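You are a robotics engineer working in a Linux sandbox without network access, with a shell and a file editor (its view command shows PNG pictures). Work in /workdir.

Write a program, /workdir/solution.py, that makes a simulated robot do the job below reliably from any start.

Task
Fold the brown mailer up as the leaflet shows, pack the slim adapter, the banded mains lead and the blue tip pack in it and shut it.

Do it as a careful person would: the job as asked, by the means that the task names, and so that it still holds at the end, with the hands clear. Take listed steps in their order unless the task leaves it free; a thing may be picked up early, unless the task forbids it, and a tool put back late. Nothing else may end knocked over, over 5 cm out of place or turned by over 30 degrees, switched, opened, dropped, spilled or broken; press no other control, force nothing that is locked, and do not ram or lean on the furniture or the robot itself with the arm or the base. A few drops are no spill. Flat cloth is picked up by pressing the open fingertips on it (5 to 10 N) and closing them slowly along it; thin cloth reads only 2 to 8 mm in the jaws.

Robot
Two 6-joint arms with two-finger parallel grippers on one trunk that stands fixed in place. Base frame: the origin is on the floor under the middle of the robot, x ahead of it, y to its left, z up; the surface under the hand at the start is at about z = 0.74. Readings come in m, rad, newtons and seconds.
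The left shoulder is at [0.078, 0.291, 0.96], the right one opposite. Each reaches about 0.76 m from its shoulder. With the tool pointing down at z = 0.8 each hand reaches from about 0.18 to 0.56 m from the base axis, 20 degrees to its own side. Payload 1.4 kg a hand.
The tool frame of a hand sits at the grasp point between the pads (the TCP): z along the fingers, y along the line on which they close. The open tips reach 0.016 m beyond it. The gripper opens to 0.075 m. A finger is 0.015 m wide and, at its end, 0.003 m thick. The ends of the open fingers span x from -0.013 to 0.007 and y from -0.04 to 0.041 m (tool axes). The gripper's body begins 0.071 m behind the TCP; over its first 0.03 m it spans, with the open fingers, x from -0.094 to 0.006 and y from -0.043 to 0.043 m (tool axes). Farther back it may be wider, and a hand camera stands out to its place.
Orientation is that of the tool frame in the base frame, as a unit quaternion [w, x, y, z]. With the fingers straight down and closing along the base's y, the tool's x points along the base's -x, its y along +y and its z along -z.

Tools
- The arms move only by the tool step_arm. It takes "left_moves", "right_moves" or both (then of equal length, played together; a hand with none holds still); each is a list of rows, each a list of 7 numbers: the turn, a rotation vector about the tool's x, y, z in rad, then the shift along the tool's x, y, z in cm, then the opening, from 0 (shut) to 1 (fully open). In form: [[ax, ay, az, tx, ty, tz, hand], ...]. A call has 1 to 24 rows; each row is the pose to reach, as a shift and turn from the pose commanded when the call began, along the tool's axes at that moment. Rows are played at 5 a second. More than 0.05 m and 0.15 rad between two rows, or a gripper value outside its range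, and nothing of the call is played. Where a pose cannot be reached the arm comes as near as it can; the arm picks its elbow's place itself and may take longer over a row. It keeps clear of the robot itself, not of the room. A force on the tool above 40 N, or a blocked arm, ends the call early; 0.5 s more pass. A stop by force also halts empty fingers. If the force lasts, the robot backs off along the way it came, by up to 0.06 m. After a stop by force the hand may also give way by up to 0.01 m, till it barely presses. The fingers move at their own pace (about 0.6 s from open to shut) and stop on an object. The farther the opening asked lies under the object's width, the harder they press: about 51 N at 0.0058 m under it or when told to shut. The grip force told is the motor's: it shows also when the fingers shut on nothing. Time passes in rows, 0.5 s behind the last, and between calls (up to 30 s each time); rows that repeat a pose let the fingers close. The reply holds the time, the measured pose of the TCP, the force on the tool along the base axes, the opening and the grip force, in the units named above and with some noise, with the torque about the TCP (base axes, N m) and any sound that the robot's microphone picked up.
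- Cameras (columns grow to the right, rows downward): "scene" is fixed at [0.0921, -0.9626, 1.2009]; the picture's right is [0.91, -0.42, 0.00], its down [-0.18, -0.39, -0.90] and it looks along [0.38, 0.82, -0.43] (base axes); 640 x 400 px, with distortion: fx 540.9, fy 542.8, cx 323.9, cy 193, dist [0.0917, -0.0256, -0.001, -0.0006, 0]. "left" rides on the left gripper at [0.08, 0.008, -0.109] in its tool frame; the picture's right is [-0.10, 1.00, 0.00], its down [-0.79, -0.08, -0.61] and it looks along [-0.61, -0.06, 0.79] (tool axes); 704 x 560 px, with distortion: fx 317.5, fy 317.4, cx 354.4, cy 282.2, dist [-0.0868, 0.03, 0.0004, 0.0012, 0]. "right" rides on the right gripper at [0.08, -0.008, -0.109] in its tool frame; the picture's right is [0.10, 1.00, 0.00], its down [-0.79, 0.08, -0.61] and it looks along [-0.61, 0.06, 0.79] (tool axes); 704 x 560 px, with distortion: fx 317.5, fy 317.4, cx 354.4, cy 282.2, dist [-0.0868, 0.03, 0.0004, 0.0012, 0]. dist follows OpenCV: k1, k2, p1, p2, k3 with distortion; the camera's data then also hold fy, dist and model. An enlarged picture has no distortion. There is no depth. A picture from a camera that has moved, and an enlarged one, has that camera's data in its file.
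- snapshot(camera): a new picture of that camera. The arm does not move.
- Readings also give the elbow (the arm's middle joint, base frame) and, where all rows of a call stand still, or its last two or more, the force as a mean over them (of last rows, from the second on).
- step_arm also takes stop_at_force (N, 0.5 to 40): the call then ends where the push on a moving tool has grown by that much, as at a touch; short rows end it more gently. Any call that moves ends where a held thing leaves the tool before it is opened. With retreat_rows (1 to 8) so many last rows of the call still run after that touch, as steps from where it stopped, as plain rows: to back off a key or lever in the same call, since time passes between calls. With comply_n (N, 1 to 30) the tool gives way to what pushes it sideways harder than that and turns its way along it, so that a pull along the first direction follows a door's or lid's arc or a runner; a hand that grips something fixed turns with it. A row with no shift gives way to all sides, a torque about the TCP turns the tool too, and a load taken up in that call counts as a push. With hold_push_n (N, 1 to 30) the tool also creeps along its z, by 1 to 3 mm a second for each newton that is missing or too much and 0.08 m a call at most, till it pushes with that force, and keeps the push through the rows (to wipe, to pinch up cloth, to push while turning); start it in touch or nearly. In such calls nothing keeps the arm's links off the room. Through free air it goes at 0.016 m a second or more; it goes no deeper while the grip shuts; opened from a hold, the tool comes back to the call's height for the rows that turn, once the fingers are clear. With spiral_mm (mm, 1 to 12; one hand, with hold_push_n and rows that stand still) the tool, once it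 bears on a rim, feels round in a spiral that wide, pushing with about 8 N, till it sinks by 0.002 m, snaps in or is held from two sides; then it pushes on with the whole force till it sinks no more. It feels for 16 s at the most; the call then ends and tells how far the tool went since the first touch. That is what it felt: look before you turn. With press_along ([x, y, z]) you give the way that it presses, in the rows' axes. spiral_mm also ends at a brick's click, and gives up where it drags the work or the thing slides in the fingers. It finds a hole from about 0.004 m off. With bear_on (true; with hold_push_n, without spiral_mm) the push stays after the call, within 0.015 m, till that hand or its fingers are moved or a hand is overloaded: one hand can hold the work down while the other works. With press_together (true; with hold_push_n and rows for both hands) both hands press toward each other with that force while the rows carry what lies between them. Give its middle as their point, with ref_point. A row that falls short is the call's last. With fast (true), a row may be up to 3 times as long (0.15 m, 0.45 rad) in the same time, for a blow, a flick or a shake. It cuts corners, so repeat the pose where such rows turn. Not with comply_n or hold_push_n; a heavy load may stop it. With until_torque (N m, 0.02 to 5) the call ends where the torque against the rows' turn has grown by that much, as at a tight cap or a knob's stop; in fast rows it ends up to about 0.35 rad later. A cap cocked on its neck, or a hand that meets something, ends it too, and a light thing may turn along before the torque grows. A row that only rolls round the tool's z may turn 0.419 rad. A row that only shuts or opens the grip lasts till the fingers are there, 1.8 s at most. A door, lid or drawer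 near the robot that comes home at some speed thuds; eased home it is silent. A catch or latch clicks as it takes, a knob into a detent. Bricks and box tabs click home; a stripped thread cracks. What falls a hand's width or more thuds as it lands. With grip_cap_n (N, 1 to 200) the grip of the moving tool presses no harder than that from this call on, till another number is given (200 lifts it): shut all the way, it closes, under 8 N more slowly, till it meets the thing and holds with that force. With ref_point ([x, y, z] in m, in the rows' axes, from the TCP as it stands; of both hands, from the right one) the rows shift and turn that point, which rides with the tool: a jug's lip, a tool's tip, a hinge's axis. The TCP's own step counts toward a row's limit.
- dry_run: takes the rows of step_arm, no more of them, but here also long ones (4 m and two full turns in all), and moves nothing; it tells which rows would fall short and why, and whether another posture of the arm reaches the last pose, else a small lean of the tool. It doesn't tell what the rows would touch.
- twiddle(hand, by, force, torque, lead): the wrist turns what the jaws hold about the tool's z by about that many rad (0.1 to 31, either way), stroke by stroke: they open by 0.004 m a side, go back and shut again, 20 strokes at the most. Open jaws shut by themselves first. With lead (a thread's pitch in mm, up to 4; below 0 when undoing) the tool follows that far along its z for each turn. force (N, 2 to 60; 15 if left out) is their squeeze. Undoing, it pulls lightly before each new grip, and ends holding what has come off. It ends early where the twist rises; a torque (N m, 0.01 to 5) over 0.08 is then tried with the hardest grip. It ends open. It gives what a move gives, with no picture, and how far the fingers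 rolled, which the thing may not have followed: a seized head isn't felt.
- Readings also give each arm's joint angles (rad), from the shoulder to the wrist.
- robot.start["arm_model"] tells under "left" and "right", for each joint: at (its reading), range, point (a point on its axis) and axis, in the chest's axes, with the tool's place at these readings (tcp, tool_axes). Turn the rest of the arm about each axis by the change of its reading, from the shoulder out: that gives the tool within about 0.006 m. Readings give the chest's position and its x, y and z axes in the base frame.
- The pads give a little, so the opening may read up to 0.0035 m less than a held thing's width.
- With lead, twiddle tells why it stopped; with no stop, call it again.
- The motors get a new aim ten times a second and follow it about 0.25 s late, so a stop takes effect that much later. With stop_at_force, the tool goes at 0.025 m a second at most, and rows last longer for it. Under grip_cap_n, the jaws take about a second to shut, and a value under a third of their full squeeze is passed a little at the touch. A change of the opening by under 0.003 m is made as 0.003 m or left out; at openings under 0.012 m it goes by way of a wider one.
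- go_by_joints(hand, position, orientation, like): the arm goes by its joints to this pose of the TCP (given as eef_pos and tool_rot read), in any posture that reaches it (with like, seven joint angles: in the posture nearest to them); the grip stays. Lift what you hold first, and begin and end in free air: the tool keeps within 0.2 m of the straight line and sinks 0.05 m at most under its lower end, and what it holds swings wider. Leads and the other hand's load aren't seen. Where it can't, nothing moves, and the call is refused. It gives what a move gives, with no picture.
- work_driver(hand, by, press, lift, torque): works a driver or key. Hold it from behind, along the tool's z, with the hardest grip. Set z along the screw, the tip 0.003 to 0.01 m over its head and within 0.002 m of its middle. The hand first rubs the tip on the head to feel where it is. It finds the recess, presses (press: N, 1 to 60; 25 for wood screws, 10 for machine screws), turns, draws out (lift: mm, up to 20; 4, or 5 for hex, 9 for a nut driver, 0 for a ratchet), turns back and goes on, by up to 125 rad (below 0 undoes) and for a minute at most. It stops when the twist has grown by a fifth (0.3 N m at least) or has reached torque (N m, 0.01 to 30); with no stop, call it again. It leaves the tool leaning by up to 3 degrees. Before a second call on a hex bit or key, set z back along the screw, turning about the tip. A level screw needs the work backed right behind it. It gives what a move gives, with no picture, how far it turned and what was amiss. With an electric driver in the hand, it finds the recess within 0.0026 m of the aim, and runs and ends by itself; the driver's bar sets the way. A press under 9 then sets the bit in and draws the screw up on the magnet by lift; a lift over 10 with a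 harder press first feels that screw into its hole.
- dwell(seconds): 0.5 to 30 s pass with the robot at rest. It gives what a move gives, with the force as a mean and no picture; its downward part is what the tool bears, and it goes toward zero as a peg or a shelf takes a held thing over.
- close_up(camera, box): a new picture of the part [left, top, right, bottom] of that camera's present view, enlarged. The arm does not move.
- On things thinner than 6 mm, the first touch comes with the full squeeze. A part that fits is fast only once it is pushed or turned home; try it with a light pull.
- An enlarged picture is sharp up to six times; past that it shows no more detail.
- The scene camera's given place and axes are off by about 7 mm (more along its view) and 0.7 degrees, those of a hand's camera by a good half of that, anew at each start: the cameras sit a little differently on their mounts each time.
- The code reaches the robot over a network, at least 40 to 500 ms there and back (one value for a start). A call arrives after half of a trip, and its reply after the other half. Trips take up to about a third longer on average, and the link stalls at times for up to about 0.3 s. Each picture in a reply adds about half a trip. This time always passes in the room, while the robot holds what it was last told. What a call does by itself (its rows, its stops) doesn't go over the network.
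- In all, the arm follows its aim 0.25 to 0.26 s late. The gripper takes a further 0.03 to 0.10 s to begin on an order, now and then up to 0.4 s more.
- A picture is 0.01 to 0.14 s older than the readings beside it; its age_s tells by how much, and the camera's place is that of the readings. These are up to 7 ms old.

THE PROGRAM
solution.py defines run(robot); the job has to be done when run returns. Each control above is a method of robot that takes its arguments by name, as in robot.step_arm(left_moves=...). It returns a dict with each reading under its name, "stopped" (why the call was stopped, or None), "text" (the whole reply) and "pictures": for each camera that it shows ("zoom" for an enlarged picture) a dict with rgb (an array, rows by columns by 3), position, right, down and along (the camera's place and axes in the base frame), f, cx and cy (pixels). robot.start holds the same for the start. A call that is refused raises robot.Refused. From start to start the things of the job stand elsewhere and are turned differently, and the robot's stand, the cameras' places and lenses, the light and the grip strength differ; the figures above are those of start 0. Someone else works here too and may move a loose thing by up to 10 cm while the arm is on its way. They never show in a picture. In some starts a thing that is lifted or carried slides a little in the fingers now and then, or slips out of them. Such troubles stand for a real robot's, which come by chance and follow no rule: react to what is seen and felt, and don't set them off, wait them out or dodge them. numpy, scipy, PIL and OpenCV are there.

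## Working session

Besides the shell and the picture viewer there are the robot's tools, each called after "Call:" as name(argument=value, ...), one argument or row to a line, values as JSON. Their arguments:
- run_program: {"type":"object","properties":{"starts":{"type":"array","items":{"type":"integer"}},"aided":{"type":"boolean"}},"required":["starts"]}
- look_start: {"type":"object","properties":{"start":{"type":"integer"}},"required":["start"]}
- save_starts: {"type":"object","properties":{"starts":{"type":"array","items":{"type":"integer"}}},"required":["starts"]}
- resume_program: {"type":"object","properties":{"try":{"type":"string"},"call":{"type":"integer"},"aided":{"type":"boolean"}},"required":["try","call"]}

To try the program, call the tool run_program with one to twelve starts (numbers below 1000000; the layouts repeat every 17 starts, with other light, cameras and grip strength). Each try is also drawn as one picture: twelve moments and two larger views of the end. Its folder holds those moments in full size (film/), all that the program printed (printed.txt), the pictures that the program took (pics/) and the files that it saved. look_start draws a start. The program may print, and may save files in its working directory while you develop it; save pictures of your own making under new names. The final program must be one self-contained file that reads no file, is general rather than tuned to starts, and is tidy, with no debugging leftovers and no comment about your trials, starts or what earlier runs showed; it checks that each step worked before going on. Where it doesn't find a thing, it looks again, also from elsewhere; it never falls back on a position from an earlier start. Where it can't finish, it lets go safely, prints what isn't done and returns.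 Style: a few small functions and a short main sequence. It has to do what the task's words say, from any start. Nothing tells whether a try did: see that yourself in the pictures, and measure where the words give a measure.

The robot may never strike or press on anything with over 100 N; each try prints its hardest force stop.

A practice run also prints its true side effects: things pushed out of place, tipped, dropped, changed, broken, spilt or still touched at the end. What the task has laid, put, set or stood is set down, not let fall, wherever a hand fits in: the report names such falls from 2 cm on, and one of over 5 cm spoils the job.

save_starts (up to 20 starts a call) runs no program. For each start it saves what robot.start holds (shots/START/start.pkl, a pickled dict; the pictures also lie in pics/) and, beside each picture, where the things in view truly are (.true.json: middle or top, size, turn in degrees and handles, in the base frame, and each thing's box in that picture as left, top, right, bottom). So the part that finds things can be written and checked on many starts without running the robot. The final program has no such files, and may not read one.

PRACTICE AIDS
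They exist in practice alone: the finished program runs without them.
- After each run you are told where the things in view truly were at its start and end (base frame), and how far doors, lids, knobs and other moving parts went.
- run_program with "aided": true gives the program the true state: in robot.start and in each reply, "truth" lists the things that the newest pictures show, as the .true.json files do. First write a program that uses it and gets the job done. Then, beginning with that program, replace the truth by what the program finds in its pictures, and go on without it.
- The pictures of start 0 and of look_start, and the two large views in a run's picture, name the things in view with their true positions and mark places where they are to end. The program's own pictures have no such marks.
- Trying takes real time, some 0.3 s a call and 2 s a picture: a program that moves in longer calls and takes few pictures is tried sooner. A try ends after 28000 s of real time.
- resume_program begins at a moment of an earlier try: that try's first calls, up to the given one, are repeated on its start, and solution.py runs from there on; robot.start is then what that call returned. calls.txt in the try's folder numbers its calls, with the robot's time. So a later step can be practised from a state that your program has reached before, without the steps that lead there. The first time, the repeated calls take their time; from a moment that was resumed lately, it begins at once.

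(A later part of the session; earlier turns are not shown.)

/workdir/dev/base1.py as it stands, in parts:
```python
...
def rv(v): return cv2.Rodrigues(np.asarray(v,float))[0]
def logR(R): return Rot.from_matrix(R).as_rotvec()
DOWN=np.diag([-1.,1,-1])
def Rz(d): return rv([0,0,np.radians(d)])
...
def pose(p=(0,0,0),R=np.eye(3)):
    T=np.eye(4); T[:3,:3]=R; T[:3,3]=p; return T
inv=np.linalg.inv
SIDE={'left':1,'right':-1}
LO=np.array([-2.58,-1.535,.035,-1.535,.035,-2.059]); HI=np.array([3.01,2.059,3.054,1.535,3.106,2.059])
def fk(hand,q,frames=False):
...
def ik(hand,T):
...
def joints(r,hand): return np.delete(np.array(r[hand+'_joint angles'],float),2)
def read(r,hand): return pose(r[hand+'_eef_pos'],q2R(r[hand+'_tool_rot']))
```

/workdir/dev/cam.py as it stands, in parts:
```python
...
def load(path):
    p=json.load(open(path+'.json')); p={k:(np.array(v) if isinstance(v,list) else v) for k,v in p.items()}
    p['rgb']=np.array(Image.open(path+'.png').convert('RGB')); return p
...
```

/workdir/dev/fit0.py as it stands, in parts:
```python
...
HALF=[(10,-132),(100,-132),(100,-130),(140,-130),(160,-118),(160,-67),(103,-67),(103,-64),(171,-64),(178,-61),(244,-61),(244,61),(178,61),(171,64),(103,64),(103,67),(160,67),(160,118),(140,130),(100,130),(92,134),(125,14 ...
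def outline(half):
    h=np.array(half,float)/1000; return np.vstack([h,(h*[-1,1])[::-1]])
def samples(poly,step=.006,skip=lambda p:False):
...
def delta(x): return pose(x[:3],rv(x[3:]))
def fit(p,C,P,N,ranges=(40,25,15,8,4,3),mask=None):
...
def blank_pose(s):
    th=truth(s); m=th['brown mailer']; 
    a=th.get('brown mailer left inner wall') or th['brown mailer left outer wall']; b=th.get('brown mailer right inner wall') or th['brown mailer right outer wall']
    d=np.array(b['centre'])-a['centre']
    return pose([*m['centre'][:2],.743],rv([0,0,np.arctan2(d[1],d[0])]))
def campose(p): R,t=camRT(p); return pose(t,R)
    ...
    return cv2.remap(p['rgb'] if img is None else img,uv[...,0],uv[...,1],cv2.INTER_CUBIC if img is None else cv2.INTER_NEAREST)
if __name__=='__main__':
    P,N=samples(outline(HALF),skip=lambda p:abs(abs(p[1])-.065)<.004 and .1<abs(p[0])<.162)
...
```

View /workdir/pics/a.png

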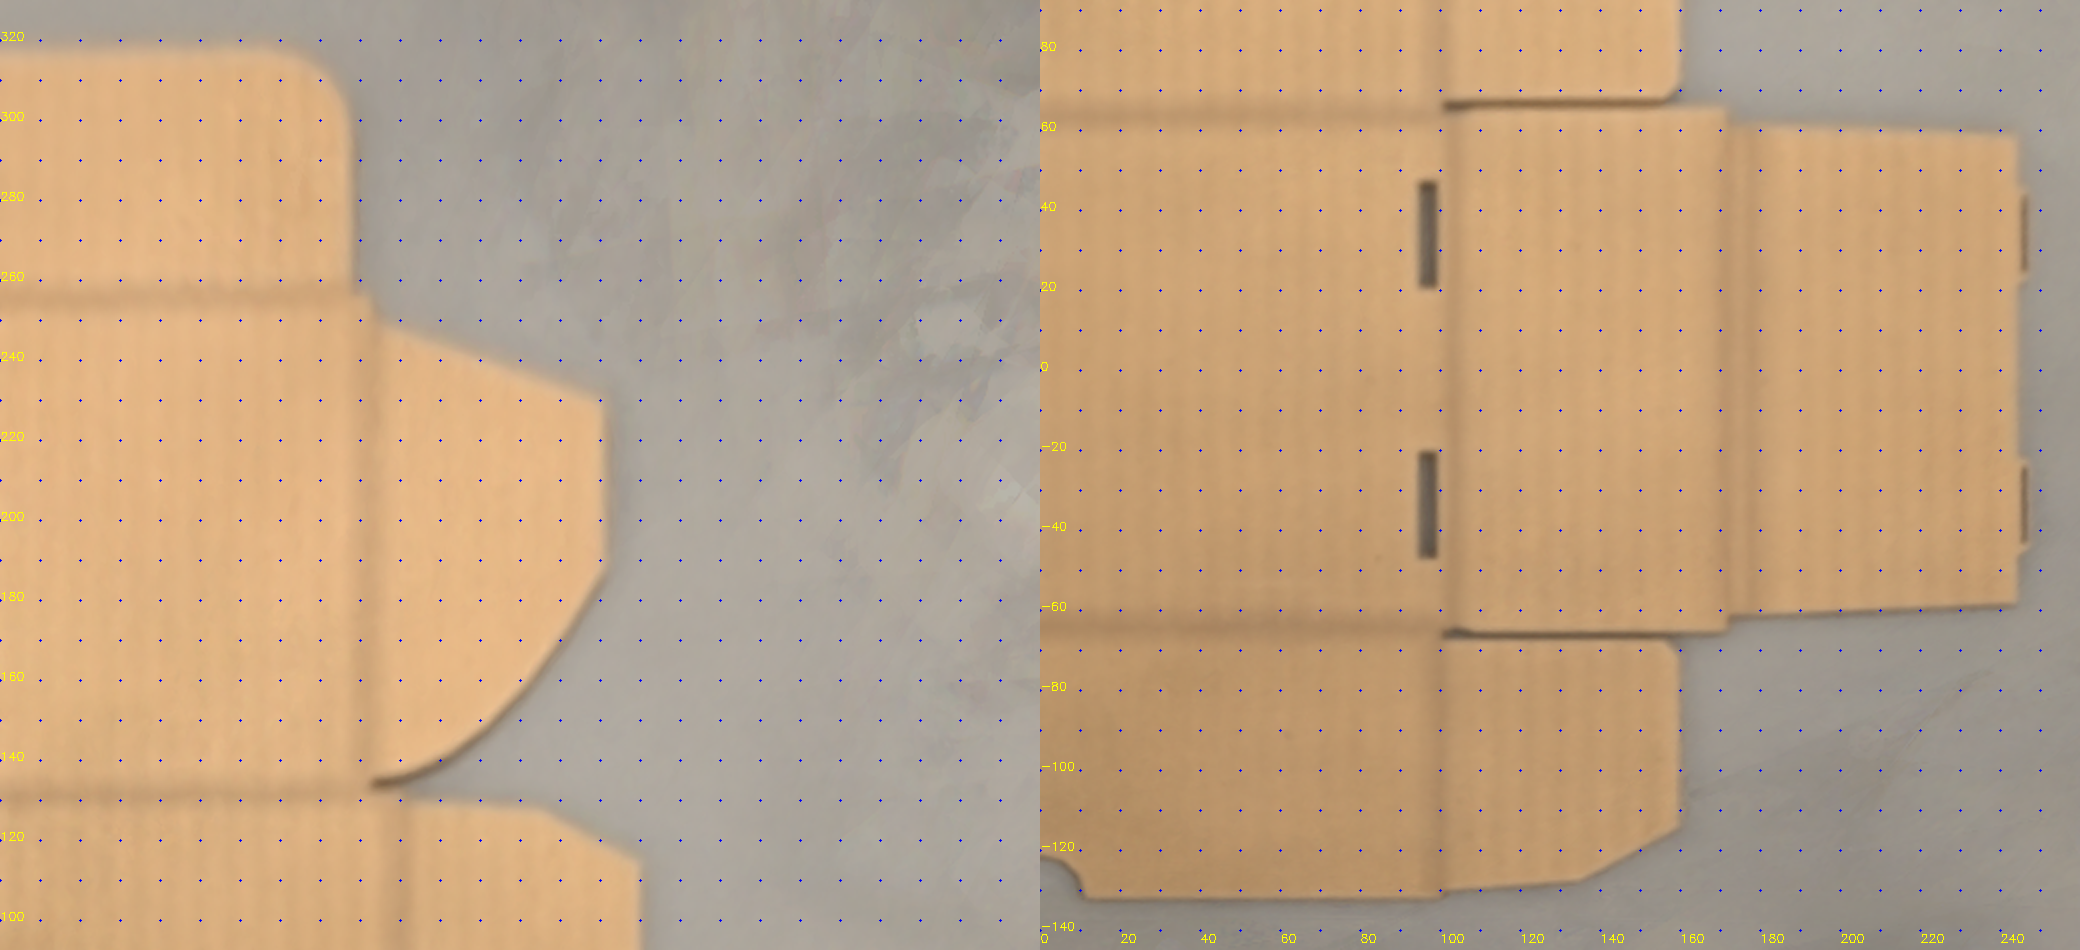

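```bash
cd /workdir/dev; python3 - <<'EOF'
s=open('fit0.py').read()
import re
s=re.sub(r'HALF=.*\n','HALF=[(11,-132),(100,-132),(100,-130),(135,-127.5),(160,-114),(160,-71),(156,-67.5),(101,-67.5),(107,-65.5),(171.5,-65.5),(171.5,-61.5),(244.3,-58.5),(244.3,58.5),(171.5,61.5),(171.5,65.5),(107,65.5),(101,67.5),(156,67.5),(160,71),(160,114),(135,127.5),(100,130),(93,136),(105,138),(117,145),(130,157),(142,173),(151.5,188),(151.5,229),(94,250),(88,256),(88,297),(85,309),(78,316),(67,318.5),(0,318.5)]\n',s,1)
s=s.replace("if __name__","""def allsamples(step=.005):
    P,N=samples(outline(HALF),step,skip=lambda p:abs(p[0])>.24 and .02<abs(p[1])<.048)
    for sx in(1,-1):
        for sy in(1,-1):
            c=np.array([sx*.0969,sy*.0339]); q=c+np.array([(-1,-1),(-1,1),(1,1),(1,-1),(-1,-1)])*[.0024,.0134]
            a,b=samples(q,.003); P=np.vstack([P,a,[[*c+[d,e*.0134],0] for e in(1,-1) for d in(-.001,0,.001)]]); N=np.vstack([N,b,[[0,-e,0] for e in(1,-1) for d in(0,0,0)]])
    return P,N
def mount(h):
    s=SIDE[h]; R=np.array([[-.0975*s,.9952,0],[-.787,-.077*s,-.612],[-.609,-.0597*s,.791]]).T; u,_,vt=np.linalg.svd(R); return pose([.08,.008*s,-.109],u@vt)
if __name__""")
open('fit0.py','w').write(s)
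EOF
cat > cal0.py <<'EOF'
from fit0 import *
P,N=allsamples()
out=[]
for s in range(17):
    B=blank_pose(s); d=pickle.load(open(f'../shots/{s}/start.pkl','rb'))
    for h in SIDE:
        p=load(f'../shots/{s}/pics/000_{h}'); C0=inv(B)@campose(p); C,n,e=fit(p,C0,P,N)
        T=B@C@inv(mount(h)); T0=read(d,h)
        print(s,h[0],n,round(e,2),(1000*(T-T0)[:3,3]).round(1),np.degrees(logR(T[:3,:3]@T0[:3,:3].T)).round(1),end=' | ')
    print()
L=pickle.load(open('../runs/004_start0/log.pkl','rb'))
prev={}
for i,l in enumerate(L):
    h=l['cam']; p=l['pic']; B=blank_pose(0)
    if i>=11: B[:2,3]+=[.0043,.0025]
    C0=inv(B)@read(l['r'],h)@prev.get(h,np.eye(4))@mount(h)
    C,n,e=fit(p,C0,P,N); T=B@C@inv(mount(h)); T0=read(l['r'],h)
    if n>60 and e<.7: prev[h]=inv(T0)@T
    q=ik(h,T)
    print(i,h[0],n,round(e,2),(1000*(T-T0)[:3,3]).round(1),np.degrees(logR(T[:3,:3]@T0[:3,:3].T)).round(1),'tool',(1000*(inv(T0)@T)[:3,3]).round(1),np.degrees(logR((inv(T0)@T)[:3,:3])).round(1),'dq',None if q is None else np.degrees(q-joints(l['r'],h)).round(1),'q',joints(l['r'],h).round(1))
    out.append((h,n,e,T,l['r']))
pickle.dump(out,open('cal0.pkl','wb'))
EOF
python3 cal0.py
```

```text
0 l 467 0.13 [-4.1  0.5 -0.1] [-2.9 -1.2 -5.3] | 0 r 427 0.15 [ 1.4 -9.4 -1.4] [-2.7  4.6 -3. ] | 
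1 l 292 0.21 [-1.3  3.8 -3. ] [ 1.6  1.5 -0.7] | 1 r 391 0.16 [ 8.9 -5.3 -5.1] [-4.8 -3.   4.7] | 
2 l 476 0.15 [-3.5 -9.3  1. ] [-1.2 -3.4  1.9] | 2 r 437 0.19 [ 5.  -1.5 -0.4] [-1.4  1.7 -2.2] | 
3 l 360 0.21 [ 1.2 -3.3  4.4] [-0.1 -0.6 -0.1] | 3 r 395 0.17 [-2.4 12.7  3.6] [ 0.  -5.9 -0.5] | 
4 l 446 0.16 [-6.1 -0.9  8. ] [ 1.3 -2.   3.4] | 4 r 440 0.17 [1.  4.8 0.9] [ 1.1  0.6 -6. ] | 
5 l 475 0.18 [-0.7  3.2  1.6] [ 1.2  3.3 -0.5] | 5 r 347 0.15 [ 3.3 -1.2 -7.5] [-0.3  1.1 -1.4] | 
6 l 424 0.13 [-2.  -2.5  2.2] [ 0.1 -0.2  0.5] | 6 r 411 0.16 [-2.4  0.2 -3.3] [-0.6 -0.6 -0.2] | 
7 l 428 0.13 [ 4.   2.8 -1.5] [0.6 0.4 2.9] | 7 r 473 0.13 [-0.3  2.4  4.4] [-0.6 -1.2 -0.9] | 
8 l 417 0.15 [ 4.4  4.4 -0.8] [-0.4 -3.4 -2.9] | 8 r 392 0.16 [-0.8  3.2  2.8] [-0.2 -1.6  1. ] | 
9 l 421 0.18 [-3.1 -8.  -0.2] [ 0.5 -1.8  1. ] | 9 r 365 0.19 [2.8 1.4 0.9] [-0.7 -1.5 -1.6] | 
10 l 257 0.14 [ 6.5 -8.6 -1.1] [-0.4 -4.3 -0.9] | 10 r 404 0.18 [-2.8  3.3  3.3] [ 0.8 -1.  -6. ] | 
11 l 407 0.12 [ 2.2  6.8 -9.7] [ 0.1  0.7 -2.9] | 11 r 334 0.13 [ 2.2  0.1 -0.6] [-0.9  0.4 -2.2] | 
12 l 426 0.16 [-0.6  1.8  4.6] [ 0.7 -0.   0.3] | 12 r 460 0.16 [-3.7  6.2  1.2] [ 3.3 -2.5  1.3] | 
13 l 461 0.15 [-4.8 -0.   4.2] [ 1.1  0.7 -4.6] | 13 r 382 0.17 [ 4.7 -3.4 -1.9] [-2.9 -0.3  0.5] | 
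14 l 411 0.17 [3.6 5.4 9.8] [4.6 1.2 1.8] | 14 r 393 0.15 [ 1.6  4.1 -6.2] [-0.2 -0.1 -0.4] | 
15 l 298 0.16 [1.2 1.4 1.7] [ 1.8 -1.8 -0.2] | 15 r 415 0.16 [-4.7 -0.5 -0.2] [-0.4 -0.6 -2. ] | 
16 l 284 0.23 [ 2.7  5.  -1.4] [ 1.3 -0.7 -1.5] | 16 r 388 0.16 [ 9.1 -3.3 -6.2] [-2.4  0.4 -3.2] | 
0 r 296 0.18 [ -0.6 -13.2  -8.9] [-2.7  5.2 -2.9] tool [ 10.1 -11.1   5.4] [0.6 5.8 3. ] dq [-1.6  5.6 -8.1  8.4 -0.5  1.7] q [0.7 0.7 0.9 1.2 1.6 0.1]
1 r 209 0.27 [ -5.3 -13.9 -13.6] [-2.2  5.6 -2.4] tool [16.6 -9.1  6.8] [0.1 5.9 2.7] dq None q [0.6 1.  0.5 1.2 1.6 0. ]
2 r 323 0.23 [ -2.  -16.3  -1.4] [-3.6  4.5 -3.3] tool [16.1 -3.5  1.6] [-3.2  4.8  3.4] dq [-1.9  3.7 -4.4  6.4  0.4  1.4] q [ 0.6  0.6  1.4  1.2  1.6 -0.6]
3 r 280 0.22 [ -2.3 -19.7 -11.1] [-3.7  6.  -2.7] tool [22.3 -4.   0.8] [-2.7  5.4  4.5] dq [-2.3  3.3 -3.5  7.  -0.5  0.6] q [ 0.7  0.4  1.9  0.4  1.3 -0.5]
4 r 177 0.14 [ -3.6 -16.4  -8.1] [-4.1  6.9 -1.8] tool [16.6  6.9 -5.1] [-4.2  2.7  6.5] dq [-1.7  3.2 -4.9  9.6  0.2  0. ] q [ 0.5  0.6  2.   0.3  0.9 -1.1]
5 r 292 0.27 [  1.6 -18.8  -1.8] [-3.8  3.8 -3.2] tool [ 15.  -11.5   1.3] [-1.1  5.3  3.3] dq [-2.1  3.3 -4.7  6.8  0.3  1. ] q [ 0.8  0.8  1.4  0.9  1.6 -0.3]
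6 r 60 0.15 [  1.7 -25.   -6.5] [-4.7  3.5 -3.2] tool [17.2 18.1  6.9] [-5.8  0.2  3.3] dq [-2.4  2.9 -2.9  5.7  0.8  0.8] q [ 0.8  0.7  1.7  0.8  1.6 -1.6]
7 r 180 0.31 [  5.4 -22.8   1. ] [-4.4  1.9 -3. ] tool [22.6 -0.6  6.2] [-3.6  4.   2. ] dq [-2.3  2.7 -3.4  5.8  1.1  1.1] q [ 0.9  1.   1.2  1.2  1.8 -0.8]
8 r 195 0.28 [  1.1 -15.4  -1.9] [-3.9  4.1 -2.8] tool [  2.3 -15.2   2.5] [2.8 5.  2.7] dq [-1.7  3.8 -5.3  7.1  0.3  1.1] q [0.7 0.9 1.4 0.9 1.6 0.5]
9 r 262 0.29 [  2.1 -14.8  -3.3] [-3.5  4.2 -2.8] tool [ -6.3 -13.4   3.8] [4.5 3.1 2.7] dq [-1.9  3.7 -5.1  6.8  0.2  1. ] q [0.6 0.8 1.5 0.9 1.6 0.9]
10 r 206 0.23 [ -0.3 -11.2  -1.7] [-3.4  6.4 -2.4] tool [  2.4 -10.5  -3.7] [2.  5.  5.4] dq [-1.6  3.8 -5.8  8.8 -0.   1. ] q [0.5 0.8 1.7 0.6 1.1 0.3]
11 r 234 0.18 [  2.5 -16.  -12.4] [-1.8  6.4 -2.2] tool [  2.1 -20.2   1.7] [2.9 4.6 4.3] dq [-2.9  2.6 -3.6  7.5 -1.9  0.4] q [ 0.6  0.5  2.3 -0.3  1.3  0.6]
12 r 278 0.23 [ -1.1 -10.8 -11.3] [-1.1  5.3 -2.4] tool [  8.2 -10.4   8.3] [1.1 5.4 2.2] dq [-2.2  3.4 -3.8  5.7 -1.4  1. ] q [0.5 0.4 2.3 0.  1.7 0.3]
13 r 249 0.25 [ 0.5 -9.9 -0.3] [-2.5  4.5 -3.1] tool [ 1.5 -9.8  0.4] [1.6 4.9 3. ] dq [-1.4  3.8 -5.6  7.   0.3  1.6] q [0.5 0.7 1.6 0.8 1.6 0.3]
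14 r 222 0.23 [  4.6 -19.8  -3.2] [-4.7  3.1 -3.2] tool [  9.7 -17.9   3.1] [1.6 5.4 3.1] dq [-1.9  5.  -8.   8.6  0.6  1.4] q [0.9 1.1 0.8 1.2 1.6 0.2]
15 r 281 0.24 [ -0.1 -18.6  -1.6] [-4.4  3.9 -3.1] tool [ 15.5 -10.2   2.3] [-0.9  5.8  3. ] dq [-1.8  3.6 -4.9  7.2  0.6  1.3] q [ 0.8  0.9  1.3  0.9  1.6 -0.2]
16 l 261 0.22 [-2.   2.5 -0.1] [-0.4 -0.5 -6. ] tool [ 2.2  2.2 -0.9] [ 2.6 -0.3  5.4] dq [-0.4 -5.5 10.6 -6.7 -2.2 -6. ] q [0.7 0.9 0.4 1.5 1.7 0.5]
17 l 191 0.17 [-4.   3.1 -0.4] [-0.4 -0.8 -6.2] tool [ 4.1  2.5 -1.5] [ 2.9 -0.8  5.6] dq [-0.3 -7.  13.7 -8.5 -2.5 -6.2] q [0.6 1.  0.5 1.3 1.8 0.4]
18 l 391 0.17 [ 3.1  1.7 -3.1] [-2.9  0.1 -5.1] tool [-1.   3.4  3.1] [ 1.9 -2.1  5.1] dq [-0.8 -1.6  3.  -3.1 -2.2 -5.9] q [ 0.7  0.7  1.3  1.2  1.6 -0.1]
19 l 252 0.15 [ 3.1  3.4 -1.1] [-0.3 -1.9 -6. ] tool [0.9 4.6 0.8] [ 1.7 -1.5  5.9] dq [-0.8 -0.9  2.2 -2.7 -2.2 -6.6] q [ 0.8  0.5  1.8  0.3  1.6 -0. ]
20 l 231 0.17 [3.7 1.  2.9] [-1.4 -4.4 -5.6] tool [-1.9  3.9 -2.2] [ 1.1 -2.4  6.8] dq [-0.9 -0.4  1.5 -2.4 -2.7 -6.8] q [ 0.7  0.5  2.1 -0.1  1.1 -0.5]
21 l 253 0.19 [ 2.9  3.3 -2.1] [-2.9 -0.1 -5.4] tool [-0.6  4.4  2. ] [ 2.5 -1.5  5.3] dq [-0.8 -2.   4.  -3.9 -2.4 -6.1] q [0.8 1.  1.1 1.1 1.6 0.2]
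22 l 173 0.2 [ 5.3 -4.7 -5.4] [-2.9  1.3 -5. ] tool [-1.8  7.1  5. ] [-0.2 -2.9  5.2] dq [-0.9 -0.2  1.  -2.  -2.6 -6.1] q [ 0.9  0.9  1.3  1.   1.6 -1.1]
23 l 206 0.23 [-5.2  2.1 -1.1] [-2.8  0.3 -5.6] tool [4.7 3.  1.3] [2.5 0.7 5.7] dq [-0.2 -1.9  3.8 -3.5 -2.1 -5.8] q [0.7 1.  1.2 1.  1.6 0.9]
24 l 256 0.23 [-8.2 -0.5  0.1] [-2.6  0.3 -5.6] tool [6.5 4.9 0.2] [1.7 1.7 5.7] dq [ 0.1 -1.5  3.1 -3.  -2.  -5.6] q [0.7 0.9 1.3 0.9 1.6 1.4]
25 l 295 0.21 [-5.5  3.9 -0.1] [-1.7 -3.1 -5.7] tool [ 4.5  4.5 -2.1] [2.2 0.3 6.3] dq [-0.2 -1.2  2.8 -3.2 -1.7 -5.9] q [0.6 0.7 1.8 0.3 1.2 0.9]
26 l 279 0.15 [-5.9  4.3 -2.5] [ 1.5 -1.9 -5.8] tool [ 4.1  6.  -2.6] [2.  0.9 5.9] dq [-0.2 -0.5  2.2 -3.  -1.9 -6.3] q [ 0.8  0.5  2.2 -0.2  1.7  1.1]
27 l 295 0.2 [-7.1  1.7 -2. ] [ 0.2  0.9 -5.7] tool [ 6.8  3.1 -1.3] [2.3 0.8 5.3] dq [ 0.1 -1.1  2.5 -2.8 -2.1 -5.8] q [0.8 0.5 2.1 0.3 2.  0.9]
28 l 249 0.2 [-4.2  1.4  0.5] [-2.5 -0.8 -5.7] tool [ 3.7  2.3 -0.6] [ 2.9 -0.1  5.6] dq [-0.2 -1.9  3.1 -3.3 -1.9 -5.8] q [0.6 0.6 1.7 0.7 1.6 0.8]
29 l 268 0.17 [ 2.6  3.9 -2. ] [-2.6 -0.  -5.2] tool [-0.1  4.6  2.1] [ 2.3 -1.5  5.2] dq [-0.8 -2.1  4.4 -4.1 -2.1 -6. ] q [0.8 1.  1.1 1.1 1.6 0.2]<stdin>:3: DeprecationWarning: 'count' is passed as positional argument
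```

```bash
cd /workdir/dev; cat > cal1.py <<'EOF'
from fit0 import *
out=pickle.load(open('cal0.pkl','rb'))
def fkx(h,q,x):
    s=SIDE[h]; D=lambda i:delta(x[6*i:6*i+6])
    q=q+x[42:48]*q
    T=pose([.06,.3*s,.96])@D(0)@pose([0,0,0],rv([0,0,-s*q[0]]))
    T=T@pose([.02,0,0])@D(1)@pose([0,0,0],rv([0,q[1],0]))
    T=T@pose([0,0,.264])@D(2)@pose([0,0,0],rv([0,q[2]-np.pi/2,0]))
    T=T@pose([.245,0,.06])@D(3)@pose([0,0,0],rv([0,q[3]-np.pi/2,0]))
    T=T@pose([0,0,-.074])@D(4)@pose([0,0,0],rv([s*(q[4]-np.pi/2),0,0]))
    T=T@D(5)@pose([0,0,0],rv([0,0,s*q[5]]))
    return T@pose([-.044,0,-.1663],DOWN)@D(6)
offs=[5,10,16,22,27,35]; tool=list(range(36,42)); base=list(range(6))
for name,idx in [('offs+tool',offs+tool),('base+tool',base+tool),('offs+base+tool',sorted(set(offs+tool+base))),('+len',sorted(set(offs+tool+base+[14,18]))),('+gain',sorted(set(offs+tool+base+list(range(42,48))))),('all',list(range(42)))]:
  for h in SIDE:
    D=[o for o in out if o[0]==h and o[1]>100]
    def res(y,reg=1):
        x=np.zeros(48); x[idx]=y; R=[]
        for _,n,e,T,r in D:
            M=fkx(h,ik(h,read(r,h)),x); R+=[*(1000*(M-T)[:3,3]),*(np.degrees(logR(M[:3,:3]@T[:3,:3].T))*3)]
        return np.r_[R,y*10*reg]
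    y=least_squares(res,np.zeros(len(idx))).x; r=res(y)[:6*len(D)].reshape(-1,6)
    print(name,h,'rms mm',r[:,:3].std(0).round(1),'deg',(r[:,3:].std(0)/3).round(2), [(i,round(float(v*(1000 if i%6<3 and i<42 else 57.3)),1)) for i,v in zip(idx,y)] if name!='all' else '')
EOF
python3 cal1.py
```

```text
offs+tool left rms mm [1.5 0.7 1.1] deg [0.23 0.2  0.29] [(5, 0.3), (10, -0.4), (16, 1.0), (22, -1.8), (27, -2.3), (35, -3.0), (36, 3.0), (37, 5.5), (38, -0.6), (39, 0.1), (40, -0.5), (41, 3.0)]
offs+tool right rms mm [2.5 3.  1.8] deg [0.52 0.67 0.23] [(5, -1.7), (10, 2.9), (16, -3.0), (22, 5.1), (27, -0.8), (35, -0.7), (36, -0.2), (37, 2.7), (38, -3.0), (39, -0.8), (40, 0.8), (41, 0.7)]
base+tool left rms mm [1.3 2.  2.4] deg [0.43 0.58 0.58] [(0, 1.0), (1, 2.5), (2, -10.5), (3, -1.4), (4, 0.1), (5, -0.5), (36, 0.8), (37, 6.6), (38, -3.4), (39, 0.9), (40, -0.4), (41, 5.4)]
base+tool right rms mm [4.6 3.1 3.4] deg [0.69 0.78 0.38] [(0, 13.0), (1, -10.4), (2, 16.5), (3, -2.2), (4, 2.5), (5, 0.1), (36, 5.7), (37, 3.8), (38, -2.5), (39, -0.1), (40, 2.2), (41, 3.4)]
offs+base+tool left rms mm [1.  0.7 0.6] deg [0.18 0.19 0.19] [(0, -4.8), (1, 0.4), (2, -1.9), (3, -0.4), (4, -1.6), (5, 0.7), (10, 1.5), (16, 0.1), (22, -1.6), (27, -3.1), (35, -3.1), (36, 2.2), (37, 5.7), (38, -1.7), (39, -0.1), (40, -0.3), (41, 3.0)]
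offs+base+tool right rms mm [1.4 1.1 1. ] deg [0.26 0.2  0.17] [(0, 20.6), (1, -7.0), (2, -6.6), (3, 0.8), (4, -1.8), (5, 0.4), (10, 2.3), (16, -0.1), (22, 5.1), (27, 0.2), (35, -1.7), (36, 0.0), (37, 2.8), (38, -2.2), (39, -0.1), (40, 0.2), (41, 1.7)]
+len left rms mm [1.  0.7 0.6] deg [0.18 0.19 0.19] [(0, -5.0), (1, 0.4), (2, -0.7), (3, -0.4), (4, -1.6), (5, 0.7), (10, 1.8), (14, -0.6), (16, 0.0), (18, 0.4), (22, -1.7), (27, -3.1), (35, -3.1), (36, 2.2), (37, 5.7), (38, -1.8), (39, -0.1), (40, -0.3), (41, 3.1)]
+len right rms mm [1.3 1.1 0.9] deg [0.23 0.19 0.17] [(0, 22.8), (1, -5.8), (2, -9.0), (3, 0.6), (4, -1.4), (5, 0.5), (10, 1.5), (14, 0.0), (16, 0.4), (18, -2.2), (22, 5.0), (27, 0.1), (35, -1.8), (36, -0.3), (37, 2.6), (38, -2.5), (39, -0.2), (40, 0.3), (41, 1.7)]
+gain left rms mm [0.9 0.6 0.6] deg [0.15 0.17 0.17] [(0, -6.2), (1, 1.1), (2, -1.1), (3, 0.1), (4, -0.7), (5, -0.3), (10, 0.8), (16, -0.5), (22, -1.4), (27, -2.4), (35, -3.1), (36, 1.9), (37, 5.5), (38, -1.6), (39, -0.0), (40, -0.3), (41, 3.1), (42, -1.4), (43, 0.1), (44, 0.1), (45, -0.1), (46, -0.3), (47, -0.1)]
+gain right rms mm [1.1 1.1 0.9] deg [0.17 0.19 0.16] [(0, 20.9), (1, -7.4), (2, -8.2), (3, 0.3), (4, -0.8), (5, 1.2), (10, 0.8), (16, 0.8), (22, 5.5), (27, -0.2), (35, -1.8), (36, -0.5), (37, 2.8), (38, -2.8), (39, -0.2), (40, 0.3), (41, 1.8), (42, -1.1), (43, -0.0), (44, -0.4), (45, -0.5), (46, -0.1), (47, -0.1)]
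all left rms mm [0.8 0.5 0.5] deg [0.16 0.15 0.21] 
all right rms mm [1.  1.1 0.8] deg [0.17 0.18 0.16] 
```

```bash
cd /workdir/dev; python3 - <<'EOF'
from fit0 import *
L=pickle.load(open('../runs/004_start0/log.pkl','rb'))
prev={}
for l in L:
    h=l['cam']; qc=ik(h,l['cmd'][h]); q=joints(l['r'],h)
    print(h[0],(1000*(q-qc)).round(0),'moved',(qc-prev.get(h,qc)).round(2),l['r'][h+'_mean force'],l['r'][h+'_ft_torque']); prev[h]=qc
EOF
```

```text
r [ -5. -28.  30. -21. -20.   5.] moved [0. 0. 0. 0. 0. 0.] [-5.73, -5.0, -3.62] [0.12, 0.0, -0.03]
r [  5. -53.  75. -50.  -1.  12.] moved [-0.06  0.32 -0.36 -0.05 -0.02 -0.06] [-7.11, -4.19, -2.59] [0.08, -0.04, -0.01]
r [ -0.  32. -12.  17. -12.  15.] moved [ 0.02 -0.45  0.97 -0.08 -0.01 -0.68] [4.65, 3.18, 0.19] [-0.03, 0.1, -0.03]
r [ -4.  30. -14.  22.  22.  -6.] moved [ 0.05 -0.18  0.52 -0.79 -0.28  0.12] [4.25, 2.52, -1.08] [-0.1, -0.03, 0.0]
r [  4. -22.  20. -19.  19.  15.] moved [-0.14  0.18  0.02 -0.06 -0.46 -0.61] [-3.65, -1.09, 0.87] [-0.06, -0.07, -0.07]
r [ -4. -29.  29. -25. -18. -12.] moved [ 0.23  0.28 -0.61  0.63  0.74  0.9 ] [-4.24, -4.57, 0.57] [0.11, -0.05, 0.01]
r [ -5.  34. -10.  16. -18.  15.] moved [ 0.08 -0.17  0.31 -0.14  0.   -1.4 ] [3.86, 3.62, -1.68] [0.03, 0.04, -0.03]
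r [ -6. -30.  26. -29. -22. -11.] moved [ 0.08  0.35 -0.53  0.42  0.26  0.81] [-2.67, -5.0, 0.79] [0.11, 0.02, 0.04]
r [  6.  40. -13.  20.  21.  -7.] moved [-0.23 -0.19  0.25 -0.29 -0.26  1.31] [4.86, 4.37, -1.56] [-0.08, 0.02, 0.02]
r [  7.  34.  -8.  15.  16. -13.] moved [-0.04 -0.06  0.1  -0.05 -0.    0.48] [4.51, 3.94, -1.31] [-0.08, 0.01, 0.06]
r [ 7. 12. -4. 19. 25. 13.] moved [-0.14 -0.05  0.2  -0.31 -0.5  -0.62] [1.7, 0.94, -0.44] [-0.08, 0.04, -0.03]
r [ -7.  -1. -13.  22. -20.  -9.] moved [ 0.08 -0.29  0.61 -0.86  0.27  0.26] [1.96, -0.05, 0.53] [-0.02, 0.07, 0.11]
r [  6.  31.  20. -21. -20.  11.] moved [-0.05 -0.08 -0.05  0.32  0.38 -0.31] [-0.47, 0.11, -3.11] [0.12, -0.01, -0.02]
r [  7. -28.  26. -23.  19.  16.] moved [-0.07  0.34 -0.63  0.79 -0.16 -0.03] [-4.87, -1.77, 0.44] [-0.04, -0.1, -0.02]
r [ -1. -33.  33. -29.  12.  11.] moved [ 0.44  0.43 -0.82  0.38 -0.   -0.09] [-5.56, -7.17, 0.12] [0.02, -0.09, -0.04]
r [ -0.  39. -13.  20.  14.  12.] moved [-0.15 -0.29  0.56 -0.27  0.   -0.41] [4.01, 4.38, -1.43] [-0.09, 0.01, -0.04]
l [ -4.  -6. -46.  -0. -19.  -9.] moved [0. 0. 0. 0. 0. 0.] [-0.25, 0.97, 0.84] [-0.09, -0.05, -0.05]
l [  5. -54.  60.  -5. -10.  16.] moved [-0.11  0.16 -0.07 -0.19  0.   -0.12] [-3.55, 2.25, -0.44] [-0.02, 0.09, 0.04]
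l [-9. 32. -4.  2. 16.  7.] moved [ 0.12 -0.42  0.94 -0.13 -0.19 -0.54] [4.62, -3.73, 0.12] [0.04, -0.01, 0.1]
l [ -6.  38. -12.  19.  11. -15.] moved [ 0.09 -0.14  0.48 -0.86 -0.01  0.1 ] [3.4, -3.11, -1.24] [0.04, 0.03, 0.02]
l [  7. -27.  -2.  11.  20.  14.] moved [-0.12  0.07  0.26 -0.47 -0.44 -0.48] [-0.08, -0.7, 2.08] [0.07, 0.03, 0.06]
l [ -6. -30.  24. -24. -14. -12.] moved [ 0.1   0.48 -1.05  1.24  0.45  0.72] [-3.42, 4.27, 0.3] [-0.08, -0.02, -0.05]
l [ -6.  40.  -8.  15. -14.  13.] moved [ 0.11 -0.12  0.23 -0.11  0.   -1.37] [4.18, -4.34, -1.76] [0.02, 0.03, 0.01]
l [  8.  41. -10.  16. -12. -14.] moved [-0.17  0.03 -0.07  0.03  0.    2.1 ] [4.94, -4.68, -0.98] [0.0, 0.08, -0.02]
l [  7.  42. -17.  23. -12. -14.] moved [-0.02 -0.09  0.16 -0.08  0.    0.51] [4.11, -4.22, -1.5] [0.03, 0.1, -0.04]
l [  9.  34. -15.  30.  20.   9.] moved [-0.1  -0.18  0.47 -0.69 -0.34 -0.55] [3.45, -2.8, -1.97] [0.07, 0.07, 0.08]
l [ -7.  29. -13.  26. -20. -12.] moved [ 0.19 -0.16  0.37 -0.5   0.54  0.19] [3.17, -2.48, -1.93] [0.05, 0.08, -0.06]
l [  5.  27.  14.  -9. -16.  12.] moved [-0.03 -0.08 -0.08  0.55  0.23 -0.16] [-0.7, 0.0, -2.67] [-0.12, -0.03, 0.02]
l [  4. -26.  18. -21.  21.  17.] moved [-0.19  0.23 -0.4   0.48 -0.43 -0.12] [-3.88, 2.42, 0.7] [0.0, -0.07, 0.06]
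l [ -1. -30.  22. -19.  16.  16.] moved [ 0.21  0.37 -0.68  0.31  0.   -0.58] [-5.12, 5.65, 0.11] [0.01, -0.09, 0.03]
```

```bash
cd /workdir/dev; python3 - <<'EOF'
from fit0 import *
L=pickle.load(open('../runs/004_start0/log.pkl','rb'))
def jac(h,q):
    T=fk(h,q); J=[]
    for j in range(6):
        d=np.zeros(6); d[j]=1e-5; U=fk(h,q+d); J.append(np.r_[(U-T)[:3,3],logR(U[:3,:3]@T[:3,:3].T)]/1e-5)
    return np.array(J).T
E=[];Tq=[]
for l in L:
    h=l['cam']; qc=ik(h,l['cmd'][h]); q=ik(h,read(l['r'],h))
    if qc[2]<.7: continue
    E.append(q-qc); Tq.append(jac(h,q).T@np.r_[l['r'][h+'_mean force'],l['r'][h+'_ft_torque']])
E=np.array(E);Tq=np.array(Tq)
for j in range(6):
    c=np.polyfit(E[:,j],Tq[:,j],1); print(j,c,np.std(Tq[:,j]-np.polyval(c,E[:,j])),np.abs(Tq[:,j]).mean())
EOF
```

```text
0 [19.8423 -0.0765] 0.22477598163844853 0.20203301844413127
1 [-12.668    0.2446] 0.5112189171900173 0.5468297053677202
2 [84.614  -0.4932] 0.43273394854803426 1.484228254583911
3 [-53.0183  -0.0458] 0.5704072368153691 1.106832683680555
4 [1.6176 0.0171] 0.10978387662682654 0.08553535561700716
5 [-2.7615  0.0281] 0.11936557856704501 0.10235730831067988
```

```bash
cd /workdir; cat > dev/arm2.py <<'EOF'
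def delta(x): return pose(x[:3],rv(x[3:6]))
def lerp(A,B,t):
    return pose(A[:3,3]+t*(B[:3,3]-A[:3,3]),A[:3,:3]@rv(t*logR(A[:3,:3].T@B[:3,:3])))
FR=np.array([.006,.032,.019,.021,.018,.013]); BIAS=np.array([0,-.003,-.008,.002,0,0])
class Arms:
    def __init__(s,robot,cal,state=None):
        s.robot=robot; s.r=robot.start; s.cal=cal
        s.cmd={h:read(s.r,h) for h in SIDE}; s.grip={h:min(1.,s.r[h+'_gripper_width']/.075) for h in SIDE}
        s.goal={h:s.true(h) for h in SIDE}; s.dir={h:np.zeros(6) for h in SIDE}
        s.log=[]; s.n=0; s.states={}
        if state: s.cmd,s.grip,s.goal,s.dir,s.n=state
    def base(s,h):
        o=pose([.06,.3*SIDE[h],.96]); return o@delta(s.cal[h][:6])@inv(o)
    def q(s,h): return ik(h,read(s.r,h))
    def true(s,h): return s.base(h)@fk(h,s.q(h)+s.cal[h][6:12])
    def solve(s,h,T):
        q=ik(h,inv(s.base(h))@T); return None if q is None else q-s.cal[h][6:12]
    def call(s,name,**k):
        r=getattr(s.robot,name)(**k); s.n+=1
        if 'left_eef_pos' in r: s.r=r
        s.mark(); return r
    def mark(s): s.states[s.n]=(dict(s.cmd),dict(s.grip),dict(s.goal),dict(s.dir),s.n)
    def move(s,paths,grip={},step=.02,turn=.1,hold=1,ff=1.,**opt):
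        paths={h:(p if isinstance(p,list) else [p]) for h,p in paths.items()}
        rows=[]; prev=dict(s.goal); cmd=dict(s.cmd); dr=dict(s.dir); qp={h:s.solve(h,prev[h]) for h in paths}
        for i in range(len(next(iter(paths.values())))):
            n=1
            for h in paths:
                D=inv(prev[h])@paths[h][i]
                n=max(n,int(np.ceil(np.linalg.norm(D[:3,3])/step)),int(np.ceil(np.linalg.norm(logR(D[:3,:3]))/turn)))
            for k in range(n):
                goal={h:lerp(prev[h],paths[h][i],(k+1)/n) for h in paths}; new={}; m=1
                for h in paths:
                    q=s.solve(h,goal[h])
                    if q is None or (q<LO).any() or (q>HI).any(): raise RuntimeError(f'unreachable {h} {i} {q} {goal[h][:3,3]}')
                    dr[h]=np.clip(dr[h]+(q-qp[h])/.003,-1,1); qp[h]=q
                    new[h]=fk(h,np.clip(q+BIAS+ff*FR*dr[h],LO,HI)); D=inv(cmd[h])@new[h]
                    m=max(m,int(np.ceil(np.linalg.norm(D[:3,3])/.048)),int(np.ceil(np.linalg.norm(logR(D[:3,:3]))/.145)))
                for j in range(m): rows.append(({h:lerp(cmd[h],new[h],(j+1)/m) for h in paths},goal,dict(dr)))
                cmd.update(new)
            prev.update({h:paths[h][i] for h in paths})
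        rows+=[rows[-1]]*hold
        s.grip.update(grip)
        for a in range(0,len(rows),24):
            k={}; part=rows[a:a+24]
            for h in paths:
                Ci=inv(s.cmd[h]); k[h+'_moves']=[[*map(float,logR((Ci@c[h])[:3,:3])),*map(float,100*(Ci@c[h])[:3,3]),float(s.grip[h])] for c,_,_ in part]
            r=s.call('step_arm',**k,**opt)
            s.cmd.update(part[-1][0]); s.goal.update(part[-1][1]); s.dir.update(part[-1][2])
            if r['stopped']:
                print('STOPPED',r['stopped'])
                for h in paths: s.cmd[h]=read(r,h); s.goal[h]=s.true(h)
            s.mark()
            if r['stopped']: break
        snd=[l for l in r['text'].split('\n') if 'sound' in l or 'click' in l]
        if snd: print('   SOUND',snd)
        return r
    def snap(s,cam,tag=''):
        r=s.call('snapshot',camera=cam); p=r['pictures'][cam]
        s.log.append(dict(tag=tag,cam=cam,pic=p,r={k:v for k,v in s.r.items() if k not in('pictures','text','arm_model')},cmd=dict(s.cmd),truth=r.get('truth')))
        return r
    def zoom(s,box,name,cam='scene'):
        r=s.call('close_up',camera=cam,box=box); Image.fromarray(r['pictures']['zoom']['rgb']).save(name+'.png'); return r
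    def save(s): pickle.dump(s.log,open('log.pkl','wb')); pickle.dump(s.states,open('states.pkl','wb'))
    def err(s,h,B=np.eye(4)):
        T=s.true(h); G=s.goal[h]; R=B[:3,:3].T
        return f"{h[0]} err {(1000*R@(T-G)[:3,3]).round(1)} {np.degrees(R@logR(T[:3,:3]@G[:3,:3].T)).round(1)} F {(R@s.r[h+'_contact_force']).round(1)}"
EOF
cd dev; cat > cal2.py <<'EOF'
from fit0 import *
exec(open('arm2.py').read())
out=pickle.load(open('cal0.pkl','rb'))
cal={}
for h in SIDE:
    D=[o for o in out if o[0]==h and o[1]>100]; o=pose([.06,.3*SIDE[h],.96])
    def res(x):
        R=[]
        for _,n,e,T,r in D:
            M=o@delta(x[:6])@inv(o)@fk(h,ik(h,read(r,h))+x[6:12])@mount(h)@delta(x[12:18])@inv(mount(h)); R+=[*(1000*(M-T)[:3,3]),*(np.degrees(logR(M[:3,:3]@T[:3,:3].T))*3)]
        return np.r_[R,x/np.r_[[.02]*3,[.01]*3,[.05]*6,[.003]*3,[.006]*3]]
    x=least_squares(res,np.zeros(18)).x; r=res(x)[:6*len(D)].reshape(-1,6); cal[h]=x
    print(h,r.std(0).round(1),(x[:3]*1000).round(1),np.degrees(x[3:12]).round(1),(x[12:15]*1000).round(1),np.degrees(x[15:]).round(2))
open('cal_0.py','w').write('CAL='+repr({h:np.round(x,5).tolist() for h,x in cal.items()})+'\nCAL={h:np.array(x) for h,x in CAL.items()}\n')
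EOF
python3 cal2.py; cd ..; cat dev/base1.py dev/arm2.py dev/cal_0.py > solution.py; cat >> solution.py <<'EOF'
def run(robot):
    A=Arms(robot,CAL); p=robot.start['pictures']['scene']
    A.move({'left':pose([.25,.36,1.0],DOWN)})
    def box(X,w=55):
        d=np.array(X)-p['position']; u=p['cx']+p['f']*(d@p['right'])/(d@p['along']); v=p['cy']+p['f']*(d@p['down'])/(d@p['along'])
        return [int(u-w*1.6),int(v-w),int(u+w*1.6),int(v+w)]
    P=np.array([.38,-.36,.93]); v=P+[0,0,.03]-p['position']; v/=np.linalg.norm(v)
    z=np.array([0,0,-1.]); z-=v*(z@v); z/=np.linalg.norm(z)
    for name,R in [('side',np.stack([np.cross(v,z),v,z],1)),('front',np.stack([-v,np.cross(z,-v),z],1))]:
        for g in [1,0]:
            try: A.move({'right':pose(P,R)},grip={'right':g},hold=4)
            except RuntimeError as e: print(e); continue
            print(name,A.err('right'))
            T=A.true('right'); r=A.zoom(box(T[:3,3]-T[:3,2]*.035-T[:3,0]*.02),f'{name}{g}'); q=r['pictures']['zoom']
            pickle.dump((T,q),open(f'{name}{g}.pkl','wb'))
            r=A.zoom(box(T[:3,3],33),f'{name}{g}t'); pickle.dump((T,r['pictures']['zoom']),open(f'{name}{g}t.pkl','wb'))
    B=pose([.366,-.027,.743],Rz(12))
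    for p,yaw in [((0,0,.1),0),((0,0,.05),0),((.05,0,.05),0),((.05,0.03,.05),0),((.0,0.0,.05),40),((.0,0.0,.08),40),((-.05,0.0,.05),90),((.1,0.0,.05),90),((.1,0.0,.04),90),((.11,0.0,.04),90)]:
        A.move({'right':B@pose(p,Rz(yaw)@DOWN)}); print(A.err('right',B))
    A.move({'right':B@pose((0,0,.04),Rz(40)@DOWN)})
    for z in [.03,.02,.015,.01,.005,0,-.005,-.01,-.015,-.02]:
        A.move({'right':B@pose((0,0,z),Rz(40)@DOWN)}); print(z,A.err('right',B),(A.q('right')-ik('right',A.cmd['right'])).round(3))
    A.move({'right':B@pose((0,0,.1),Rz(40)@DOWN)})
EOF
```

```text
left [1.1 0.7 0.6 0.6 0.5 0.6] [-4.5  0.5 -1.5] [ 0.3 -0.7  0.  -0.6  0.4  0.2 -1.7 -3.  -6.1] [ 2.8 -2.  -2.9] [-0.24  0.05  0.04]
right [1.4 1.2 1.  0.6 0.6 0.5] [21.1 -6.8 -5.8] [ 0.2 -1.   0.   0.4  1.2  0.1  5.1 -0.2  3.4] [ 1.2  1.4 -1.3] [0.21 0.1  0.1 ]
```

Call:
run_program(
  starts=[0],
)

```text
start 0: the program ran to its end; ended at 65 s after 35 calls; force stops 0; side effects: none; picture: runs/005_start0/film.png
truly, at the start (base frame, m): brown mailer middle [0.366, -0.027, 0.741], turned -78.0 degrees; slim adapter middle [0.411, 0.278, 0.753], turned -7.0 degrees; brown mailer inside top [0.37, -0.026, 0.743], turned -78.0 degrees; banded mains lead middle [0.544, 0.354, 0.749], turned -165.0 degrees; blue tip pack middle [0.369, -0.336, 0.749], turned -59.0 degrees; brown mailer right front ear middle [0.299, -0.173, 0.741], turned to -0.0 degrees (shut 90.0, open 0.0); brown mailer right outer wall middle [0.395, -0.161, 0.741], turned to 0.0 degrees (shut 90.0, open 0.0); brown mailer front wall middle [0.27, -0.047, 0.741], turned to 0.0 degrees (shut 90.0, open 0.0); brown mailer left inner wall middle [0.321, 0.18, 0.741], turned to 0.0 degrees (shut 90.0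, open 0.0); brown mailer left wall top middle [0.328, 0.144, 0.741], turned to 0.0 degrees (shut 90.0, open 0.0); brown mailer right wall top middle [0.403, -0.197, 0.741], turned to 0.0 degrees (shut 90.0, open 0.0); brown mailer left outer wall middle [0.336, 0.108, 0.741], turned to 0.0 degrees (shut 90.0, open 0.0); brown mailer left front ear middle [0.244, 0.079, 0.741], turned to -0.0 degrees (shut 90.0, open 0.0); brown mailer right inner wall middle [0.411, -0.233, 0.741], turned to 0.0 degrees (shut 90.0, open 0.0); brown mailer right back ear middle [0.488, -0.132, 0.741], turned to 0.0 degrees (shut 90.0, open 0.0); brown mailer left back ear middle [0.433, 0.12, 0.741], turned to 0.0 degrees (shut 90.0, open 0.0)
truly, at the end (base frame, m): brown mailer middle [0.366, -0.027, 0.741], turned -78.0 degrees; slim adapter middle [0.411, 0.278, 0.753], turned -7.0 degrees; brown mailer inside top [0.37, -0.026, 0.743], turned -78.0 degrees; banded mains lead middle [0.544, 0.354, 0.749], turned -165.0 degrees; blue tip pack middle [0.369, -0.336, 0.749], turned -59.0 degrees; brown mailer back wall middle [0.462, -0.006, 0.742], turned to 0.0 degrees (shut 90.0, open 0.0); brown mailer front wall middle [0.27, -0.047, 0.742], turned to 0.0 degrees (shut 90.0, open 0.0); brown mailer left outer wall middle [0.336, 0.108, 0.742], turned to 0.0 degrees (shut 90.0, open 0.0); brown mailer right outer wall middle [0.395, -0.161, 0.742], turned to 0.0 degrees (shut 90.0, open 0.0); brown mailer left back ear middle [0.433, 0.12, 0.742], turned to 0.0 degrees (shut 90.0, open 0.0); brown mailer right back ear middle [0.488, -0.132, 0.742], turned to 0.0 degrees (shut 90.0, open 0.0); brown mailer left front ear middle [0.244, 0.079, 0.742], turned to 0.0 degrees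 (shut 90.0, open 0.0); brown mailer right front ear middle [0.299, -0.173, 0.742], turned to 0.0 degrees (shut 90.0, open 0.0); brown mailer left wall top middle [0.328, 0.144, 0.742], turned to -0.0 degrees (shut 90.0, open 0.0); brown mailer right wall top middle [0.403, -0.197, 0.742], turned to -0.0 degrees (shut 90.0, open 0.0); brown mailer lid middle [0.556, 0.015, 0.742], turned to -0.0 degrees (shut 90.0, open 0.0)
truly, parts that move: brown mailer right front ear turns from 90 (shut) to 0 (open) degrees: -0 at the start, -0 to -0 on the way, 0 at the end; brown mailer right outer wall turns from 90 (shut) to 0 (open) degrees: 0 at the start, 0 to 0 on the way, 0 at the end; brown mailer front wall turns from 90 (shut) to 0 (open) degrees: 0 at the start, 0 to 0 on the way, 0 at the end; brown mailer left inner wall turns from 90 (shut) to 0 (open) degrees: 0 at the start, 0 to 0 on the way, 0 at the end; brown mailer left wall top turns from 90 (shut) to 0 (open) degrees: 0 at the start, 0 to 0 on the way, -0 at the end; brown mailer right wall top turns from 90 (shut) to 0 (open) degrees: 0 at the start, 0 to 0 on the way, -0 at the end; brown mailer left outer wall turns from 90 (shut) to 0 (open) degrees: 0 at the start, 0 to 0 on the way, 0 at the end; brown mailer left front ear turns from 90 (shut) to 0 (open) degrees: -0 at the start, -0 to -0 on the way, 0 at the end
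side r err [ 0.6 -0.2 -2.7] [ 0.1  0.2 -0. ] F [-4.6  0.3 -1.4]
side r err [ 1.  -0.7 -2.5] [0.  0.2 0.1] F [-3.4  0.2 -0.6]
front r err [ 1.6 -0.7  1.6] [-0.1 -0.4 -0.3] F [5.4 1.1 0.9]
front r err [ 1.3 -0.4  1.6] [-0.1 -0.7 -0.2] F [5.5 0.9 0. ]
r err [1.3 2.  0.8] [0.1 0.1 0.4] F [-3.8 -2.3 -0.1]
r err [-2.9  0.6 -0.8] [ 0.1  0.3 -0.1] F [0.8 0.4 0.7]
r err [ 0.3 -0.6  0.4] [ 0.3 -0.1 -0.1] F [-7.6 -3.4  0.3]
r err [-0.8  2.9  1.3] [ 0.4 -0.2  0.3] F [-6.9 -3.3  0.1]
r err [-1.9 -0.2 -0.1] [-0.1  0.3 -0.2] F [ 3.8  2.6 -0.7]
r err [1.8 1.7 3.3] [ 0.5 -0.7 -0. ] F [ 0.3 -0.4 -1.9]
r err [0.4 1.2 1.9] [ 0.2  0.2 -0.2] F [ 3.5  3.1 -1.3]
r err [-0.1  2.3  1.7] [ 0.4 -0.5 -0.1] F [-8.2 -4.3  0.5]
r err [-1.8  1.4  2.3] [-0.   0.4  0. ] F [0.4 0.  1.9]
r err [-0.5  1.9  1.9] [ 0.4 -0.2  0.1] F [-7.9 -4.3  0.8]
0.03 r err [-2.1  1.2 -0.8] [ 0.1  0.3 -0.2] F [ 0.4 -0.2  1.7] [-0.003 -0.029 -0.008  0.018 -0.    -0.006]
0.02 r err [-2.6  0.9 -0.7] [ 0.1  0.3 -0.2] F [-0.3 -0.3  2. ] [-0.003 -0.031 -0.004  0.017 -0.    -0.006]
0.015 r err [-1.5  1.5 -0.6] [ 0.2  0.1 -0.3] F [0.6 0.2 1.5] [-0.003 -0.03  -0.006  0.015  0.001 -0.004]
0.01 r err [-1.7  1.6  2.1] [ 0.2  0.1 -0.2] F [ 2.  -0.9  6.4] [-0.002 -0.036 -0.007  0.022  0.001 -0.006]
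0.005 r err [-1.7  1.7  6.7] [ 0.2  0.1 -0.2] F [ 1.1 -1.2  8.1] [-0.002 -0.045 -0.011  0.034  0.001 -0.006]
0 r err [-1.8  1.7 11.5] [ 0.2  0.1 -0.2] F [ 0.3 -0.7  9.7] [-0.002 -0.056 -0.012  0.046  0.001 -0.006]
-0.005 r err [-1.8  1.8 16.1] [ 0.2  0.1 -0.2] F [-0.2 -1.5 11.4] [-0.002 -0.066 -0.014  0.058  0.001 -0.006]
-0.01 r err [-2.1  1.6 20.6] [ 0.2  0.1 -0.2] F [-1.4 -0.7 14.5] [-0.002 -0.077 -0.014  0.068  0.001 -0.006]
-0.015 r err [-2.1  1.6 25.2] [ 0.2  0.1 -0.2] F [-1.8 -1.4 14.9] [-0.002 -0.087 -0.015  0.08   0.001 -0.006]
-0.02 r err [-2.1  1.8 29.9] [ 0.2  0.1 -0.2] F [-3.2 -3.4 17.6] [-0.002 -0.098 -0.016  0.092  0.001 -0.006]
```

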